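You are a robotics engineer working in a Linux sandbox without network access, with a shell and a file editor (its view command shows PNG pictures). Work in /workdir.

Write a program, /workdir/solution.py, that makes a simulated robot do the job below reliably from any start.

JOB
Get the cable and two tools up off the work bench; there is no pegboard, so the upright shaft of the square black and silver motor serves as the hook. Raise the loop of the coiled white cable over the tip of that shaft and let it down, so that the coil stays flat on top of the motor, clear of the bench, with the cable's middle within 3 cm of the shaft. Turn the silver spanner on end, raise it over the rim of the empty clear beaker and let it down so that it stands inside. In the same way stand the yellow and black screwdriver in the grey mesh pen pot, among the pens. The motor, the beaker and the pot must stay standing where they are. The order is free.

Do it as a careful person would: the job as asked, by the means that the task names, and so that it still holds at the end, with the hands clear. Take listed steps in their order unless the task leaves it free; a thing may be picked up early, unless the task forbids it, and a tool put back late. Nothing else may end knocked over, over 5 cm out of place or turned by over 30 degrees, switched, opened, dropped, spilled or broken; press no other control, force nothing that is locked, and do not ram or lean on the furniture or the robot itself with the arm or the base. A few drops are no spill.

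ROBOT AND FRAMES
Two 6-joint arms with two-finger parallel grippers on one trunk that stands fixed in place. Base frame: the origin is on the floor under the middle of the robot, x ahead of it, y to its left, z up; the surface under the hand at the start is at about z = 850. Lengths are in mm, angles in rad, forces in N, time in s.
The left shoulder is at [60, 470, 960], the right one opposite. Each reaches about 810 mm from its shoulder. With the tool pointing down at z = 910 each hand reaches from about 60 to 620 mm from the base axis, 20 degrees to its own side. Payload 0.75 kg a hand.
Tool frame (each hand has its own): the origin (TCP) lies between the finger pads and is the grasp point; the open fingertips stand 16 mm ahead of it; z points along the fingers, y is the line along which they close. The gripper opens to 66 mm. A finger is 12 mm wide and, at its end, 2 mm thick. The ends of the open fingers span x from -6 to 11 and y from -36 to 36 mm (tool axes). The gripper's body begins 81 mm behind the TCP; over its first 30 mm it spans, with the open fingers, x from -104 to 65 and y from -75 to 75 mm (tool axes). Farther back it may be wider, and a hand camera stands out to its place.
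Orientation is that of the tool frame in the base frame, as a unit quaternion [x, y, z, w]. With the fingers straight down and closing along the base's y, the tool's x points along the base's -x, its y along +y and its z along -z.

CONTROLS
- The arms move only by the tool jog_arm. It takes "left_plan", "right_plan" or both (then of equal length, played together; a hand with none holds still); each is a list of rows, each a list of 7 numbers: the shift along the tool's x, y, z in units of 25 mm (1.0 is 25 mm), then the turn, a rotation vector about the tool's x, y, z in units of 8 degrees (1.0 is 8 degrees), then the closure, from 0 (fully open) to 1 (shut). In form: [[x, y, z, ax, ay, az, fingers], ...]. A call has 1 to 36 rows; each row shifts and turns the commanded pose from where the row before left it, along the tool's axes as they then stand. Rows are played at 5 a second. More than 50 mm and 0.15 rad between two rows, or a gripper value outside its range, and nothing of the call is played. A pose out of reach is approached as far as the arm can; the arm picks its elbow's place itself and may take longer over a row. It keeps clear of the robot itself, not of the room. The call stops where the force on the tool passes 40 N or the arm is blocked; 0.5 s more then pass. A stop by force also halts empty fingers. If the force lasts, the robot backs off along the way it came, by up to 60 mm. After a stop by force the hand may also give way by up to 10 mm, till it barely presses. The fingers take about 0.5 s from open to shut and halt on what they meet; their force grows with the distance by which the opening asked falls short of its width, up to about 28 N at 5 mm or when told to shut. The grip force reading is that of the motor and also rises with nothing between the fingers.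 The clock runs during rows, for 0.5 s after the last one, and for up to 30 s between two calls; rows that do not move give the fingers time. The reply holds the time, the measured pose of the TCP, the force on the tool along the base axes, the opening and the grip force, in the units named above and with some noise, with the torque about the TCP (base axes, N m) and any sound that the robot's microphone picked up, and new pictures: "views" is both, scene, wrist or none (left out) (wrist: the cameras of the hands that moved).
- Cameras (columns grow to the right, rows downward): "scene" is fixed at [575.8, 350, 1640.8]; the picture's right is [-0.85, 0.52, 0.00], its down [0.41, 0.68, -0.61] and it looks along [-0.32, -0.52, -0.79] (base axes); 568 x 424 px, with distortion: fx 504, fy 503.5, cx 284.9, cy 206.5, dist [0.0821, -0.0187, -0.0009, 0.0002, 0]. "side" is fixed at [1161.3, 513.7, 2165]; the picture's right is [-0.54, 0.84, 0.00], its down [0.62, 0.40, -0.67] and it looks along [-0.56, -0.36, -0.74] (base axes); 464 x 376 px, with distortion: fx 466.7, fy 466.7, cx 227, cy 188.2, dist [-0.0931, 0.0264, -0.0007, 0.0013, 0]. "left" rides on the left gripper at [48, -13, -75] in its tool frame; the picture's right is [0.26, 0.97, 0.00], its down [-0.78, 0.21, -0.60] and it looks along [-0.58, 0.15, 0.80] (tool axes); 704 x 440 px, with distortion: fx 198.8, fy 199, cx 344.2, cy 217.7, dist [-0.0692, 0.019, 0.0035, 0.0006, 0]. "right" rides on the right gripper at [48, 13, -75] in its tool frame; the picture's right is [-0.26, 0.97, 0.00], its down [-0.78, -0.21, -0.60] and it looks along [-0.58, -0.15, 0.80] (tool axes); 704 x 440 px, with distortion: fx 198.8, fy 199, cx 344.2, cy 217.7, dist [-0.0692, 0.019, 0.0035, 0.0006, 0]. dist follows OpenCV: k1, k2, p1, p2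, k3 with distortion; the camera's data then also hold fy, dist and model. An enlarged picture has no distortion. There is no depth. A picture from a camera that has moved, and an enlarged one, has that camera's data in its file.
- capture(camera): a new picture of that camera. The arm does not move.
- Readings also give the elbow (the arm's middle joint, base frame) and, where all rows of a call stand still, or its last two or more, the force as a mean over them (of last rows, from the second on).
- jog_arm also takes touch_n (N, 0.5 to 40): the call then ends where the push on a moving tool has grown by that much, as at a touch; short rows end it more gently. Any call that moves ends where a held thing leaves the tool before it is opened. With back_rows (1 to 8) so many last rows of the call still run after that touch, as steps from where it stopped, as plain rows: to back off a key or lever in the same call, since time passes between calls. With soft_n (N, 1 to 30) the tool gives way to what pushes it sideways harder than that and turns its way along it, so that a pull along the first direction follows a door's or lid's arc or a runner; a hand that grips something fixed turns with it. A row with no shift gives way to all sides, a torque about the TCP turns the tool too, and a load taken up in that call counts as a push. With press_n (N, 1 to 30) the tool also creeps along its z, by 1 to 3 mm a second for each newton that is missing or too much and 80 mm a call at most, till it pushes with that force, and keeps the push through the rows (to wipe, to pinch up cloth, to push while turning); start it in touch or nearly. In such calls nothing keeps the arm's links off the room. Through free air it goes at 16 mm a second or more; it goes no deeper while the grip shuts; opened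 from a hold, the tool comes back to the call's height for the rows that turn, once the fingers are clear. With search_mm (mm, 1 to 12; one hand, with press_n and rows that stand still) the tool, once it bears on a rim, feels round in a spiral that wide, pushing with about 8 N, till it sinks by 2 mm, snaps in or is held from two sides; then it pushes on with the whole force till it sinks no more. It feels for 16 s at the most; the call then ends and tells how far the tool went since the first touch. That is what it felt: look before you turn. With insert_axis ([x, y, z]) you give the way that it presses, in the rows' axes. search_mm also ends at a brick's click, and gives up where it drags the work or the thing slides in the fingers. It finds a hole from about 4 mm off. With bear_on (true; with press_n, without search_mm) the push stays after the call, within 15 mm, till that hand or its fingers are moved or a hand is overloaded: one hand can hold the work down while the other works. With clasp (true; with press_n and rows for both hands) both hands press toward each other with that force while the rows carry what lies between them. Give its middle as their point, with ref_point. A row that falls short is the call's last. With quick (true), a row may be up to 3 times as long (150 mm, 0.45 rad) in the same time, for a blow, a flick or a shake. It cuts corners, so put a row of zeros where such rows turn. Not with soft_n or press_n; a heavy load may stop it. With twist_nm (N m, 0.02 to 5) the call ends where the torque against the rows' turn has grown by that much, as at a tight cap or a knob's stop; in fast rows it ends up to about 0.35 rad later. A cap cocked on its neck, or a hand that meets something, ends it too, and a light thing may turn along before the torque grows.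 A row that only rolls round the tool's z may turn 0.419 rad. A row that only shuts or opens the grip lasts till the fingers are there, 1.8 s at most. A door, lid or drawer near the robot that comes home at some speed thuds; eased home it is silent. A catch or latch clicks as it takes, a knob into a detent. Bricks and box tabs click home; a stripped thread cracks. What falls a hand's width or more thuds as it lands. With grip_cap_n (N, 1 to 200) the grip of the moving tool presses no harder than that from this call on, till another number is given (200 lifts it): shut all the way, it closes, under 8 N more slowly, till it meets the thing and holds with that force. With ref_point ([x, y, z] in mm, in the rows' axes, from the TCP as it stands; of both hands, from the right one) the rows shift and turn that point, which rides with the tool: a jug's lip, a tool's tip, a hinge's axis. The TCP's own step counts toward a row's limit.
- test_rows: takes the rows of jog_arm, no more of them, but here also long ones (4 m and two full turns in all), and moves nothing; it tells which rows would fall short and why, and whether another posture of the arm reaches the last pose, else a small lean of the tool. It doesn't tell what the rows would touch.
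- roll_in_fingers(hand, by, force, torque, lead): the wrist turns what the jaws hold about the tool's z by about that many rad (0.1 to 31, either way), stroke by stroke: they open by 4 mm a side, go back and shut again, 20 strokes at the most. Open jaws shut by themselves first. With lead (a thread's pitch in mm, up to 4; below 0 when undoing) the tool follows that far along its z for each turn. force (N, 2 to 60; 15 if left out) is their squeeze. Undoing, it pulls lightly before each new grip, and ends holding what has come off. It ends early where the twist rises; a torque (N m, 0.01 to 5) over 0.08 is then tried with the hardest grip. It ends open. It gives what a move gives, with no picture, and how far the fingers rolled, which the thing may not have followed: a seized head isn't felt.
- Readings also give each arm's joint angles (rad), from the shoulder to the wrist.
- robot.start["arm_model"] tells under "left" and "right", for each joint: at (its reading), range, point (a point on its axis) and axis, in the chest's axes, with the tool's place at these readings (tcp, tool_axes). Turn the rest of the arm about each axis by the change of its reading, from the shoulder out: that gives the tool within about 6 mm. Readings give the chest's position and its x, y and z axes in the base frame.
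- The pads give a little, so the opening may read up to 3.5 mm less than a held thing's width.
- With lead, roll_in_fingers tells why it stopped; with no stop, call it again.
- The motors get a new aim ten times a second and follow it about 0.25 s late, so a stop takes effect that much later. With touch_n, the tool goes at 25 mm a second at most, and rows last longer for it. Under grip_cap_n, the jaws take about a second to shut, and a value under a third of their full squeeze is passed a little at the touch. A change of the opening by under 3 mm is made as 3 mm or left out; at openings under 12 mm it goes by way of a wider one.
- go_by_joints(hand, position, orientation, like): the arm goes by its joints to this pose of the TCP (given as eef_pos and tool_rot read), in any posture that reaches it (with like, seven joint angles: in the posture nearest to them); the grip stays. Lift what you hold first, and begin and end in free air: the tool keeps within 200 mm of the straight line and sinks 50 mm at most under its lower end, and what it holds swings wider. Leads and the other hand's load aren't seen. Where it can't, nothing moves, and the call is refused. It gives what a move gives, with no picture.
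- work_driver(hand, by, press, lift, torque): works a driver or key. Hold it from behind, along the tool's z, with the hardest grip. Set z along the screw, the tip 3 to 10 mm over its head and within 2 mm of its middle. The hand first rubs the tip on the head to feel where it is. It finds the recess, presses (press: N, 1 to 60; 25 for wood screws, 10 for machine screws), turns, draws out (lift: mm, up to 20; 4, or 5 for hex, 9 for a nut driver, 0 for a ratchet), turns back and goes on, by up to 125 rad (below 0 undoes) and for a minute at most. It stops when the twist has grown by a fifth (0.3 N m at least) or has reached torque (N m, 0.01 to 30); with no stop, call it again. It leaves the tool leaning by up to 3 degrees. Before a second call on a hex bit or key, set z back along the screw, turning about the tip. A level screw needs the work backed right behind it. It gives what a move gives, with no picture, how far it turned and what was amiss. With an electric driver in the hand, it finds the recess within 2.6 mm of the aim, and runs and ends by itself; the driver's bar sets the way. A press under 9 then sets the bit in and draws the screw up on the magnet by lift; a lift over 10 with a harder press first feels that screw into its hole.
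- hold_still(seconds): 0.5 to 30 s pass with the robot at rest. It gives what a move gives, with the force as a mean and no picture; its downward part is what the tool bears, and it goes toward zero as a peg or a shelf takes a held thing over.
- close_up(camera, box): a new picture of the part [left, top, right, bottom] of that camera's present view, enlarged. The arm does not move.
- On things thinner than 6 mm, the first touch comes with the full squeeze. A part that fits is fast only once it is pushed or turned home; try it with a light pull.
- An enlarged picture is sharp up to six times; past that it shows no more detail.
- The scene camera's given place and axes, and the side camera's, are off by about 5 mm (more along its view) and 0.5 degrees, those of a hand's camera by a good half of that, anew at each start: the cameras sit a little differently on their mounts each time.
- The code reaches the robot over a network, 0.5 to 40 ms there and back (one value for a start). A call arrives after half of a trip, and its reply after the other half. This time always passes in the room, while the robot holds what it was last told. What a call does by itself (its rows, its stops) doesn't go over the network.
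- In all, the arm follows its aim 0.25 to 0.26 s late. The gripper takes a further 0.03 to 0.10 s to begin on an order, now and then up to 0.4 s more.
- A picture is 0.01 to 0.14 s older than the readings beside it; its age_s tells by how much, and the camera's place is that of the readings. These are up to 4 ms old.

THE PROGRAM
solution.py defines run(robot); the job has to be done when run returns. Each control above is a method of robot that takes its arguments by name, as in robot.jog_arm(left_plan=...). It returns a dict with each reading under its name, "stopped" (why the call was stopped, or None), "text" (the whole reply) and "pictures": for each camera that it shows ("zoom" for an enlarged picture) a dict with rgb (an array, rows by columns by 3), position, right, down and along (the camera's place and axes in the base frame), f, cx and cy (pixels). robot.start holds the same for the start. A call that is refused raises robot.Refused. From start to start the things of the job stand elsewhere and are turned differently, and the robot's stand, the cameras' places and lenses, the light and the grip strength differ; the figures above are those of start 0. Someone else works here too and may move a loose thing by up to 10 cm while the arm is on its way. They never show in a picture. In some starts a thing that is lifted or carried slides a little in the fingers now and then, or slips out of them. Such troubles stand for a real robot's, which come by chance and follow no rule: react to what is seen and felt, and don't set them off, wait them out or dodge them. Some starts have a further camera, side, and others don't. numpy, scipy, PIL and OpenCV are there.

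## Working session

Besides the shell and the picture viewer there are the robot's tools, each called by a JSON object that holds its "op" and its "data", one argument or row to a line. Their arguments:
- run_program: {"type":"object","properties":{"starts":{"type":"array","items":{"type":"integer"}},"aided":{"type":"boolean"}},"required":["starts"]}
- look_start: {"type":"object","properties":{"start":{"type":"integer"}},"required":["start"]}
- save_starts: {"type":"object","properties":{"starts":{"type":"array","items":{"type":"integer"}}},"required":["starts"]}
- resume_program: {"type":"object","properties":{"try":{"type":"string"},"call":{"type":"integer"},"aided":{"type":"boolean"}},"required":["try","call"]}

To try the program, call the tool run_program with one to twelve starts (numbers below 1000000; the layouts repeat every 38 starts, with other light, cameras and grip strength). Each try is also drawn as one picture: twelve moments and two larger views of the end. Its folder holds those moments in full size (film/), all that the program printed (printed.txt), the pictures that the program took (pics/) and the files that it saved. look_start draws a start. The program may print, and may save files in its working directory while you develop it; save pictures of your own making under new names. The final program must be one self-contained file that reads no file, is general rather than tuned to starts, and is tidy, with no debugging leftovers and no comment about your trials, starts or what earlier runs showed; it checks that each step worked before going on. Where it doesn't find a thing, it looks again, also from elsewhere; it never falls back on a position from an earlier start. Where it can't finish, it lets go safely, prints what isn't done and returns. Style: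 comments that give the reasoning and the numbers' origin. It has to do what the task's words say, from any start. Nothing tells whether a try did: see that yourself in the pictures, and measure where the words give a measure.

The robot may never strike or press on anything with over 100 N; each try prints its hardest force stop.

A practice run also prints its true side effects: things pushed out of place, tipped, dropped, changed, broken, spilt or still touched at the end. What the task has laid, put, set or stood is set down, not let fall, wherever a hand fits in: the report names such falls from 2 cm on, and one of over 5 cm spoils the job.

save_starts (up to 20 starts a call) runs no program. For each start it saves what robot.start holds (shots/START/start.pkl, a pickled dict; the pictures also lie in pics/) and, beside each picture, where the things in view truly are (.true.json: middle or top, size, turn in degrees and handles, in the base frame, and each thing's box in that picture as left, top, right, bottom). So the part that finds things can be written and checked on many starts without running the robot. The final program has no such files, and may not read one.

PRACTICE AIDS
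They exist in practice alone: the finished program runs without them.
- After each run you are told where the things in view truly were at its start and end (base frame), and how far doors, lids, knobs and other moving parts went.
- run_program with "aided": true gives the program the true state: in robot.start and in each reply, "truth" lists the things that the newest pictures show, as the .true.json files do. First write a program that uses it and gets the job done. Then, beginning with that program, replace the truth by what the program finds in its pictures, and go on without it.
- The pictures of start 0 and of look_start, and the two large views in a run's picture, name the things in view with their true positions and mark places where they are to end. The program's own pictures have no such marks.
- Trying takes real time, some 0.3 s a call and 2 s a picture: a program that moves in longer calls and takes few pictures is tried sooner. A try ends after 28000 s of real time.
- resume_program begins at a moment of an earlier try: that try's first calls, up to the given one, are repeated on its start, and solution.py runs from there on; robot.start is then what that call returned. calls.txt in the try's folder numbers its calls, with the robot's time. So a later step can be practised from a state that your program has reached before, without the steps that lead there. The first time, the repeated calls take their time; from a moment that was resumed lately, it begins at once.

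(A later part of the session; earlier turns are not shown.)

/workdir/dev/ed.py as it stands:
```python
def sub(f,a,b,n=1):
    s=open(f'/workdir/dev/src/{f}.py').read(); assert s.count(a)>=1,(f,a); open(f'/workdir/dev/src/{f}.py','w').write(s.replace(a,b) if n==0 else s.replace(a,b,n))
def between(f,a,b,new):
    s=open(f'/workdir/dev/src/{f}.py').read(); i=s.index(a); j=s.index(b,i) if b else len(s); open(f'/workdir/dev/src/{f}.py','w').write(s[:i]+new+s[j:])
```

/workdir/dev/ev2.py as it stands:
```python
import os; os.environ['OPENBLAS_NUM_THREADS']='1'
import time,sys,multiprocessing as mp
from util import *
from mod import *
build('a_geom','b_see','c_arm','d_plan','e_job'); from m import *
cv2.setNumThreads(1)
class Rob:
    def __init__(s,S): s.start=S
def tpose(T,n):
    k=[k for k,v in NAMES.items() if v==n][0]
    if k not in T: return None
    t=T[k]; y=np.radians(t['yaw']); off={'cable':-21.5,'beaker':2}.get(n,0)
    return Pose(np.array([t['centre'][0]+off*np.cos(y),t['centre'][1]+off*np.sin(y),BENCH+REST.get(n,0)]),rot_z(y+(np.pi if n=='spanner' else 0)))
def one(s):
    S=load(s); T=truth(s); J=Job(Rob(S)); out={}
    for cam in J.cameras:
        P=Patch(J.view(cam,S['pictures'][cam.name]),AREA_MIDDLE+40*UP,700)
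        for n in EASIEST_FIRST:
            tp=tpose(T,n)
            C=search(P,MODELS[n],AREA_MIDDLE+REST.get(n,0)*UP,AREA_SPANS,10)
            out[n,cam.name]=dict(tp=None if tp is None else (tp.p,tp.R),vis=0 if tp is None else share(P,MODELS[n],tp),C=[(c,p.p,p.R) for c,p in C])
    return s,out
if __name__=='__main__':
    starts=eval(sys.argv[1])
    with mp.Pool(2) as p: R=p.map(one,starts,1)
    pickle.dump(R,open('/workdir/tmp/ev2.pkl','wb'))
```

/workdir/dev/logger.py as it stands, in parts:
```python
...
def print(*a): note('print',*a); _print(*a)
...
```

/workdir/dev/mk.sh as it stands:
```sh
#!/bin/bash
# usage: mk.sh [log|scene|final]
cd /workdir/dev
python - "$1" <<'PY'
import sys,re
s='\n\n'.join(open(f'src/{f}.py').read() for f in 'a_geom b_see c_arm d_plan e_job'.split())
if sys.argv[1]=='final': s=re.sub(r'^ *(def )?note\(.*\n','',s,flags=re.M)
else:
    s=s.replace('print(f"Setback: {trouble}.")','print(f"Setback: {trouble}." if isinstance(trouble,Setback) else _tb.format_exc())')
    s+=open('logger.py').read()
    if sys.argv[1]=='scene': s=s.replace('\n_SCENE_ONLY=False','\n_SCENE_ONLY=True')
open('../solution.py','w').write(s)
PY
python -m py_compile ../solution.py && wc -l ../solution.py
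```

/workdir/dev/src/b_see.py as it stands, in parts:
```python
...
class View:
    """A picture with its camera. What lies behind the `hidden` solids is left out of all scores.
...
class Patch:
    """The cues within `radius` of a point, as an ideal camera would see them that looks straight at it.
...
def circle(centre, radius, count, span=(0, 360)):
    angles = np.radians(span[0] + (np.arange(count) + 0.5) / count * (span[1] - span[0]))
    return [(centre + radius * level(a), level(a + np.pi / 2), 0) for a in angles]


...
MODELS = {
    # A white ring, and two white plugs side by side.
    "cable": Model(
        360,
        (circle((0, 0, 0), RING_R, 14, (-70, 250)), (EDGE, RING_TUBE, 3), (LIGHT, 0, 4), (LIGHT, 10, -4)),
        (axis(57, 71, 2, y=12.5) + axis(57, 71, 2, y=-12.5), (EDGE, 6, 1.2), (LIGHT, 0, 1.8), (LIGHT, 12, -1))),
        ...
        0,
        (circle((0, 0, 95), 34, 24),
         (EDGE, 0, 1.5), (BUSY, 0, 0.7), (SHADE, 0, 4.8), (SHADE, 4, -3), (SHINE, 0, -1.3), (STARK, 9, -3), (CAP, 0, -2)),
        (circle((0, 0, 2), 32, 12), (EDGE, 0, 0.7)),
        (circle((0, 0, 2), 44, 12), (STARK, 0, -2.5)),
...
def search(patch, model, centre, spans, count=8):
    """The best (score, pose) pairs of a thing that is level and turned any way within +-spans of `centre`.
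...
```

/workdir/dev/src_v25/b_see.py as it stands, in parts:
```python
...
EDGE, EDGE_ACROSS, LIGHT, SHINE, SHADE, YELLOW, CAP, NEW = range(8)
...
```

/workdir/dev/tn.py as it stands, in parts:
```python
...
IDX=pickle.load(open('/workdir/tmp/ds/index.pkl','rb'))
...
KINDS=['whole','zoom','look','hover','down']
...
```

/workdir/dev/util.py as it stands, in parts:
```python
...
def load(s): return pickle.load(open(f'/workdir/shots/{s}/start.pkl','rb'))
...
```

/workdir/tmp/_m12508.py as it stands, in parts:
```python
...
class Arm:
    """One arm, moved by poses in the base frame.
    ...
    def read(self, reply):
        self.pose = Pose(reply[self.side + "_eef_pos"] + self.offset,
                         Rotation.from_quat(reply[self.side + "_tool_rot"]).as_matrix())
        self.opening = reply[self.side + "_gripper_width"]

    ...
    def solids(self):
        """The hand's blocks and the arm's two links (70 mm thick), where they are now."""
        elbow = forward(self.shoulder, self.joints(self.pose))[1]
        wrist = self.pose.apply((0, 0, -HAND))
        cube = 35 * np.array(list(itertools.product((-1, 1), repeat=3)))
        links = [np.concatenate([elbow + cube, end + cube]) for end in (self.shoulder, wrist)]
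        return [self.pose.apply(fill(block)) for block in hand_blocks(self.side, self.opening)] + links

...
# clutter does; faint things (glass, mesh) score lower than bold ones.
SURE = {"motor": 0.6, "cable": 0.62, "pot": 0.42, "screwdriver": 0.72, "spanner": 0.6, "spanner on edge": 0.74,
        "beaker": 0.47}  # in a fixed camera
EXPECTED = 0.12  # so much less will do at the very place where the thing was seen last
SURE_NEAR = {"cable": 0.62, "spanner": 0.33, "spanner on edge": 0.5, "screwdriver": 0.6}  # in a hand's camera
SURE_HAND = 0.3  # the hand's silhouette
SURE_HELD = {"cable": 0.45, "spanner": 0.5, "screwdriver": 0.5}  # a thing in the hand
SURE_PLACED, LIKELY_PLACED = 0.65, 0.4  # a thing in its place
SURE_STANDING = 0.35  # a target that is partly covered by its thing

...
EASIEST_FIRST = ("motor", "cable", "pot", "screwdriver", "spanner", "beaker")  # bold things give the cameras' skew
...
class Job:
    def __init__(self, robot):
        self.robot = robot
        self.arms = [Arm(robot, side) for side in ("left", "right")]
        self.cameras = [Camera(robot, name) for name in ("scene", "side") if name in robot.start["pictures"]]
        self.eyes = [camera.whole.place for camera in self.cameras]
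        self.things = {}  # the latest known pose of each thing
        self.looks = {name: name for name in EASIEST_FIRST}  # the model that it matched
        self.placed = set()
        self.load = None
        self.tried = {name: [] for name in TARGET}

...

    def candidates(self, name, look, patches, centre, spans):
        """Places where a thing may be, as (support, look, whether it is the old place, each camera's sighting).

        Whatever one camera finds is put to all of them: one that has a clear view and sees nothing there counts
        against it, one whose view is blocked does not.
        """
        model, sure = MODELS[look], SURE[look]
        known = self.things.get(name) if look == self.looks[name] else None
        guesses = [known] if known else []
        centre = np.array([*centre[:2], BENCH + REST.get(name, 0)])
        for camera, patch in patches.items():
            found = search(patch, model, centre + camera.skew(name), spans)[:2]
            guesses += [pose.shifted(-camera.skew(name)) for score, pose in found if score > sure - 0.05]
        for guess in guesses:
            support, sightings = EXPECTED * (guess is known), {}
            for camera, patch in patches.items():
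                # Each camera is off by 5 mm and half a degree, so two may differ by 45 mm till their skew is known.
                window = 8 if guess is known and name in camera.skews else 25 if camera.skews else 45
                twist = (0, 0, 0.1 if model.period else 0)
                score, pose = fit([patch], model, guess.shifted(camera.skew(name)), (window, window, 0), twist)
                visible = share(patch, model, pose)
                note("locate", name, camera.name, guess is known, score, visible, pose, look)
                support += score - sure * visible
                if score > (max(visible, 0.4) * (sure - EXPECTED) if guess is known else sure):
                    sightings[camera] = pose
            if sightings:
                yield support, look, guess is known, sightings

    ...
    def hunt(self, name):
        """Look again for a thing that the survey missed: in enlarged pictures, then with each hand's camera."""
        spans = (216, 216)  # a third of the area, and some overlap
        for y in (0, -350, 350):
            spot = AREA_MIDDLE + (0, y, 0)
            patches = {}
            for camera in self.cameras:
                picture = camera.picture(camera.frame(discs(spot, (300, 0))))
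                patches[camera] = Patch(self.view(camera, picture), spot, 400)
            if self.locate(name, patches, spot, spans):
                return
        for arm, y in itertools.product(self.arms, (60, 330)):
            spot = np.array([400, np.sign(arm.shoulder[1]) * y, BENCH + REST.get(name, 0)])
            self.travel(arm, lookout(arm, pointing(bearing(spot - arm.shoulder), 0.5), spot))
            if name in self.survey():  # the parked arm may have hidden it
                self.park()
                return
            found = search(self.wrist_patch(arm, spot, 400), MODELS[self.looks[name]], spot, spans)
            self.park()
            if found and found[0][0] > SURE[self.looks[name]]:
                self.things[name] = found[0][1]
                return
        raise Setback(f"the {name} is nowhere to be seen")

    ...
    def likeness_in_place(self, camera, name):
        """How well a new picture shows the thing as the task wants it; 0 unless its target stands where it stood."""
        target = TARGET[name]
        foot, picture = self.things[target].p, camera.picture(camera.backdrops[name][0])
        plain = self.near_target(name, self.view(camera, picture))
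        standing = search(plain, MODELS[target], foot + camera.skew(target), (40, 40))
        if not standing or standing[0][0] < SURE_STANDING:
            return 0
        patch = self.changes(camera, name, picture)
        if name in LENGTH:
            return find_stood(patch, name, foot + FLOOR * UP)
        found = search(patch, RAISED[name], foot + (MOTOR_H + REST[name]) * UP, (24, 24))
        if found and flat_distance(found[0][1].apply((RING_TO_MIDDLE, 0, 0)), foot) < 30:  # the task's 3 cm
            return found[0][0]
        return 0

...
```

```bash
cd /workdir/dev; python - <<'E'
from ed import *
sub('e_job','''SURE = {"motor": 0.6, "cable": 0.62, "pot": 0.42, "screwdriver": 0.72, "spanner": 0.6, "spanner on edge": 0.74,
        "beaker": 0.47}  # in a fixed camera
EXPECTED = 0.12  # so much less will do at the very place where the thing was seen last
SURE_NEAR = {"cable": 0.62, "spanner": 0.33, "spanner on edge": 0.5, "screwdriver": 0.6}  # in a hand's camera
''','''SURE = {"motor": 0.6, "cable": 0.6, "pot": 0.42, "screwdriver": 0.72, "spanner": 0.52, "spanner on edge": 0.74,
        "beaker": 0.36}  # in a fixed camera
EXPECTED = 0.12  # so much less will do at the very place where the thing was seen last
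LENIENCE = (0, 0.05, 0.1, 0.15)  # and so much less after each hunt in vain, since the light may be making it faint
SURE_NEAR = {"cable": 0.62, "spanner": 0.42, "spanner on edge": 0.5, "screwdriver": 0.62}  # in a hand's camera
''')
sub('e_job','''SURE_STANDING = 0.35  # a target that is partly covered by its thing''','''SURE_STANDING = {"motor": 0.35, "beaker": 0.24, "pot": 0.3}  # a target that is partly covered by its thing''')
sub('e_job','standing[0][0] < SURE_STANDING:','standing[0][0] < SURE_STANDING[target]:')
sub('e_job','''        self.placed = set()
''','''        self.misses = dict.fromkeys(EASIEST_FIRST, 0)  # how often it has been hunted in vain
        self.placed = set()
''')
sub('e_job','''        model, sure = MODELS[look], SURE[look]
''','''        model, sure = MODELS[look], self.sure(name, look)
''')
sub('e_job','''    def candidates(self''','''    def sure(self, name, look):
        return SURE[look] - LENIENCE[min(self.misses[name], len(LENIENCE) - 1)]

    def candidates(self''')
sub('e_job','''            if found and found[0][0] > SURE[self.looks[name]]:
                self.things[name] = found[0][1]
                return
''','''            if found and found[0][0] > self.sure(name, self.looks[name]):
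                self.things[name] = found[0][1]
                return
        self.misses[name] += 1
''')
E
python - <<'E'
from ds import *
L=[e for e in pickle.load(open('/workdir/runs/025_start138/log.pkl','rb')) if 'R' in e]
arms={s:Arm(Rob(L[0]['R']),s) for s in('left','right')}
for e in L:
    R=e['R']
    if 'left_eef_pos' in R:
        for a in arms.values(): a.read(R)
    if 58<e['n']<95:
        for c,p in R['pictures'].items():
            p=dict(p,rgb=cv2.imdecode(p['rgb'],cv2.IMREAD_COLOR))
            v=View(p,arms[c].solids()[:4] if c in arms else [s for a in arms.values() for s in a.solids()])
            mid=np.array([306,-260,854.]); P=Patch(v,mid,300)
            if c!='left': print(e['n'],c,[(round(s,2),q.p.round()) for s,q in search(P,MODELS['spanner'],mid,(70,70))[:1]])
E
```

```text
61 scene [(0.43, array([ 308., -268.,  854.]))]
62 side [(0.38, array([ 316., -261.,  854.]))]
67 scene [(0.45, array([ 309., -268.,  854.]))]
68 side [(0.31, array([ 314., -262.,  854.]))]
69 right []
73 scene [(0.44, array([ 309., -268.,  854.]))]
74 side [(0.44, array([ 316., -262.,  854.]))]
75 right [(0.55, array([ 308., -280.,  854.]))]
78 zoom [(0.49, array([ 301., -264.,  854.]))]
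79 zoom [(0.59, array([ 312., -258.,  854.]))]
80 scene [(0.45, array([ 309., -268.,  854.]))]
81 side [(0.38, array([ 316., -261.,  854.]))]
82 zoom [(0.55, array([ 299., -267.,  854.]))]
83 zoom []
84 zoom [(0.53, array([ 300., -266.,  854.]))]
85 zoom [(0.59, array([ 312., -260.,  854.]))]
86 zoom []
87 zoom [(0.49, array([ 316., -262.,  854.]))]
90 scene [(0.46, array([ 309., -268.,  854.]))]
91 side [(0.23, array([ 376., -317.,  854.]))]
```

```bash
sleep 570; cat /workdir/tmp/tn2.txt
```

```text
beaker 53
  whole n245 true [0.2  0.25 0.29 0.35 0.57 0.68] false [0.2  0.28 0.35 0.69] beaten 1 flipped 0 err [-0.8 -0.2] [6.9 6. ]
  zoom  n 76 true [0.32 0.39 0.45 0.48 0.62 0.7 ] false [0.18 0.24 0.29 0.35] beaten 0 flipped 0 err [-0.9  0.2] [6.4 5.4]
  look  n 28 true [0.12 0.19 0.25 0.28 0.42 0.55] false [0.13 0.18 0.22 0.24] beaten 1 flipped 0 err [-2.2  3. ] [9.1 8.9]
screwdriver 461
  whole n253 true [0.51 0.61 0.67 0.73 0.95 0.99] false [0.57 0.64 0.7  0.8 ] beaten 3 flipped 0 err [-4.   0.6] [7.3 6.6]
  zoom  n 27 true [0.65 0.65 0.68 0.77 0.93 0.97] false [0.4  0.52 0.65 0.82] beaten 0 flipped 0 err [-1.9 -2. ] [7.  6.7]
  look  n112 true [0.66 0.73 0.84 0.92 0.99 1.  ] false [0.44 0.54 0.62 0.7 ] beaten 2 flipped 0 err [-4.8 -1.3] [10.4  8.6]
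  hover n 16 true [0.68 0.68 0.68 0.7  0.96 1.28] false [0.47 0.52 0.59 0.61] beaten 0 flipped 0 err [-5.8  0.6] [7.7 6. ]
  down  n  5 true [0.72 0.72 0.72 0.72 0.72 0.78] false [0.46 0.56 0.56 0.56] beaten 0 flipped 0 err [-4.6 -1.8] [3.9 4.2]
```

```bash
sleep 500; cd /workdir/dev; tail -6 /workdir/tmp/tn2.txt; python - <<'E'
from tn import *
for n in('spanner','screwdriver','beaker'):
    A={r['i']:r for r in pickle.load(open(f'/workdir/tmp/tn_{n}_0.pkl','rb')) if r['y']}
    B={r['i']:r for r in pickle.load(open(f'/workdir/tmp/tn_{n}_m1.pkl','rb')) if r['y']}
    for k in KINDS:
        d=np.array([[*(B[i]['err']-A[i]['err'])[:2],np.degrees(B[i]['yaw']-A[i]['yaw'])] for i in A if i in B and IDX[i]['kind']==k])
        if len(d): print(n,k,len(d),'median',np.median(d,0).round(1),'|d| 50/90/100',np.percentile(np.abs(d),[50,90,100],axis=0).T.round(1).tolist())
E
```

```text
spanner 581
  whole n248 true [0.3  0.43 0.53 0.6  0.75 0.86] false [0.37 0.43 0.48 0.58] beaten 3 flipped 4 err [-0.3 -0.8] [8.2 7.1]
  zoom  n 15 true [0.46 0.48 0.51 0.6  0.77 0.79] false [0.32 0.38 0.41 0.49] beaten 0 flipped 1 err [-4.3  0.6] [10.9  5.6]
  look  n 67 true [0.56 0.64 0.7  0.72 0.82 0.87] false [0.31 0.37 0.4  0.44] beaten 0 flipped 0 err [4.  0.7] [10.1  7.9]
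  hover n 65 true [0.56 0.57 0.6  0.63 0.75 0.83] false [0.3  0.35 0.4  0.42] beaten 0 flipped 0 err [2.1 0.8] [6.2 4.6]
  down  n 62 true [0.42 0.44 0.46 0.51 0.67 0.86] false [0.28 0.32 0.38 0.43] beaten 3 flipped 3 err [1.7 0.9] [5.3 4.1]
spanner whole 246 median [0. 0. 0.] |d| 50/90/100 [[0.4, 1.6, 15.7], [0.4, 1.4, 12.1], [0.4, 1.3, 14.6]]
spanner zoom 15 median [0. 0. 0.] |d| 50/90/100 [[0.5, 1.0, 3.1], [0.5, 0.7, 1.2], [0.0, 0.7, 0.9]]
spanner look 66 median [0. 0. 0.] |d| 50/90/100 [[0.4, 1.3, 13.7], [0.1, 0.8, 3.1], [0.0, 0.4, 1.7]]
spanner hover 62 median [0.  0.5 0. ] |d| 50/90/100 [[0.5, 1.8, 9.0], [0.6, 1.4, 3.9], [0.4, 1.3, 3.0]]
spanner down 41 median [0. 0. 0.] |d| 50/90/100 [[0.6, 4.4, 20.6], [0.6, 1.9, 2.5], [0.4, 2.1, 7.3]]
screwdriver whole 253 median [0.  0.1 0. ] |d| 50/90/100 [[0.4, 1.9, 8.2], [0.6, 1.9, 4.3], [0.4, 1.5, 5.0]]
screwdriver zoom 27 median [0. 0. 0.] |d| 50/90/100 [[0.2, 3.2, 6.9], [0.6, 3.0, 6.2], [0.4, 2.2, 4.2]]
screwdriver look 112 median [0. 0. 0.] |d| 50/90/100 [[0.2, 2.4, 7.0], [0.5, 2.0, 7.8], [0.4, 1.9, 5.0]]
screwdriver hover 16 median [0. 0. 0.] |d| 50/90/100 [[0.0, 4.5, 5.7], [0.0, 1.4, 5.7], [0.4, 2.9, 8.9]]
screwdriver down 5 median [ 0.4  0.  -0.4] |d| 50/90/100 [[0.4, 1.2, 1.7], [0.3, 0.7, 0.8], [0.4, 1.0, 1.2]]
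beaker whole 245 median [0. 0. 0.] |d| 50/90/100 [[0.0, 0.6, 3.0], [0.0, 0.6, 3.4], [0.0, 0.0, 0.0]]
beaker zoom 76 median [0. 0. 0.] |d| 50/90/100 [[0.0, 0.6, 0.9], [0.0, 0.6, 0.9], [0.0, 0.0, 0.0]]
beaker look 28 median [0. 0. 0.] |d| 50/90/100 [[0.0, 1.0, 13.9], [0.0, 0.8, 19.5], [0.0, 0.0, 0.0]]
```

```bash
cd /workdir/dev; python - <<'E'
from tn import *
np.set_printoptions(precision=2,suppress=True)
for n in('spanner','screwdriver'):
  for tag in('0','m1'):
    A=[r for r in pickle.load(open(f'/workdir/tmp/tn_{n}_{tag}.pkl','rb')) if r['y']]
    for k in('whole','zoom','look'):
        y=np.degrees([r['yaw'] for r in A if IDX[r['i']]['kind']==k]); print(n,tag,k,np.percentile(np.abs(y),[50,90,98]))
R=pickle.load(open(f'/workdir/tmp/tn_spanner_m1.pkl','rb'))
for r in R:
    if r['y'] and IDX[r['i']]['kind']=='down':
        f=[q for q in R if q['i']==r['i'] and not q['y'] and q['s']>r['s']]
        if f: print(IDX[r['i']]['id'],round(r['s'],2),round(r['v'],2),[(round(q['s'],2),q['flip'],round(q['dist'])) for q in f])
E
./mk.sh log; awk 'length>120' ../solution.py | head
```

```text
spanner 0 whole [0.86 2.57 5.61]
spanner 0 zoom [0.43 1.11 1.28]
spanner 0 look [1.71 3.64 6.42]
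spanner m1 whole [0.86 3.   6.52]
spanner m1 zoom [0.43 0.86 1.16]
spanner m1 look [1.71 3.85 7.14]
screwdriver 0 whole [1.16 3.47 4.62]
screwdriver 0 zoom [1.54 3.31 4.62]
screwdriver 0 look [2.31 4.97 6.46]
screwdriver m1 whole [1.16 3.08 4.62]
screwdriver m1 zoom [1.16 2.7  4.62]
screwdriver m1 look [2.31 5.01 7.32]
014_start11:78 0.41 0.65 [(0.42, np.True_, 6)]
015_start17:56 0.32 0.74 [(0.33, np.False_, 47)]
015_start28:54 0.32 0.71 [(0.34, np.True_, 22)]
015_start30:55 0.41 0.65 [(0.42, np.True_, 9)]
019_start2:61 0.27 0.65 [(0.27, np.False_, 95)]
020_start22:83 0.31 0.61 [(0.32, np.False_, 55)]
1719 ../solution.py
         (EDGE, 0, 1.5), (BUSY, 0, 0.7), (SHADE, 0, 4.8), (SHADE, 4, -3), (SHINE, 0, -1.3), (STARK, 9, -3), (CAP, 0, -2)),
        note("sight", name, score, visible, len(patches), load.pose, seen, self.things[target], patches, resting, arm.pose)
    if not hasattr(v,'packed'): v.packed=dict(vars(v),rgb=cv2.imencode('.png',v.rgb)[1],clear=cv2.imencode('.png',v.clear)[1])
    if isinstance(w,Patch): return dict(view=_view(w.src[0]),centre=w.src[1],radius=w.src[2],earlier=_view(w.src[3]),place=w.place.copy())
        d['pictures']={c:{k:(v if k!='rgb' else cv2.imencode('.png',v)[1]) for k,v in p.items()} for c,p in R['pictures'].items()}
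```

```bash
cd /workdir/dev; python - <<'E'
from ed import *
sub('b_see','''        (circle((0, 0, 95), 34, 24),
         (EDGE, 0, 1.5), (BUSY, 0, 0.7), (SHADE, 0, 4.8), (SHADE, 4, -3), (SHINE, 0, -1.3), (STARK, 9, -3), (CAP, 0, -2)),
''','''        (circle((0, 0, 95), 34, 24), (EDGE, 0, 1.5), (BUSY, 0, 0.7), (SHADE, 0, 4.8),
         (SHADE, 4, -3), (SHINE, 0, -1.3), (STARK, 9, -3), (CAP, 0, -2)),
''')
E
./mk.sh log; cat fin.py
```

```text
1719 ../solution.py
from lg import *
import glob
for f in sorted(glob.glob(f'/workdir/runs/{sys.argv[1]}*/log.pkl')):
    L=[e for e in pickle.load(open(f,'rb')) if 'R' in e]; T={};T0={}
    for e in L:
        for t in e['R'].get('truth',[]):
            if t['name'] in NAMES and 'centre' in t: T[NAMES[t['name']]]=t; T0.setdefault(NAMES[t['name']],t)
    d=lambda a,b: np.array(T[a]['centre'])-T[b]['centre']
    m=lambda a: np.linalg.norm(np.array(T[a]['centre'])-T0[a]['centre'])
    a=T['screwdriver']; x=np.array(a['handles'][0])-a['centre']
    print('%-14s'%f.split('/')[-2],'calls %3d t%4d'%(len(L),max(e['R'].get('time',0) for e in L)),' '.join('%s r%2.0f z%3.0f t%3d |'%(a[:2],np.hypot(*d(a,b)[:2]),T[a]['centre'][2]-850,T[a]['tilt']) for a,b in(('cable','motor'),('spanner','beaker'),('screwdriver','pot'))),'lean %2.0f'%np.degrees(np.arctan2(np.hypot(*x[:2]),x[2])),'foot',a['foot_top_z'][0]-850,'moved %.0f %.0f %.0f'%(m('motor'),m('beaker'),m('pot')))
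```

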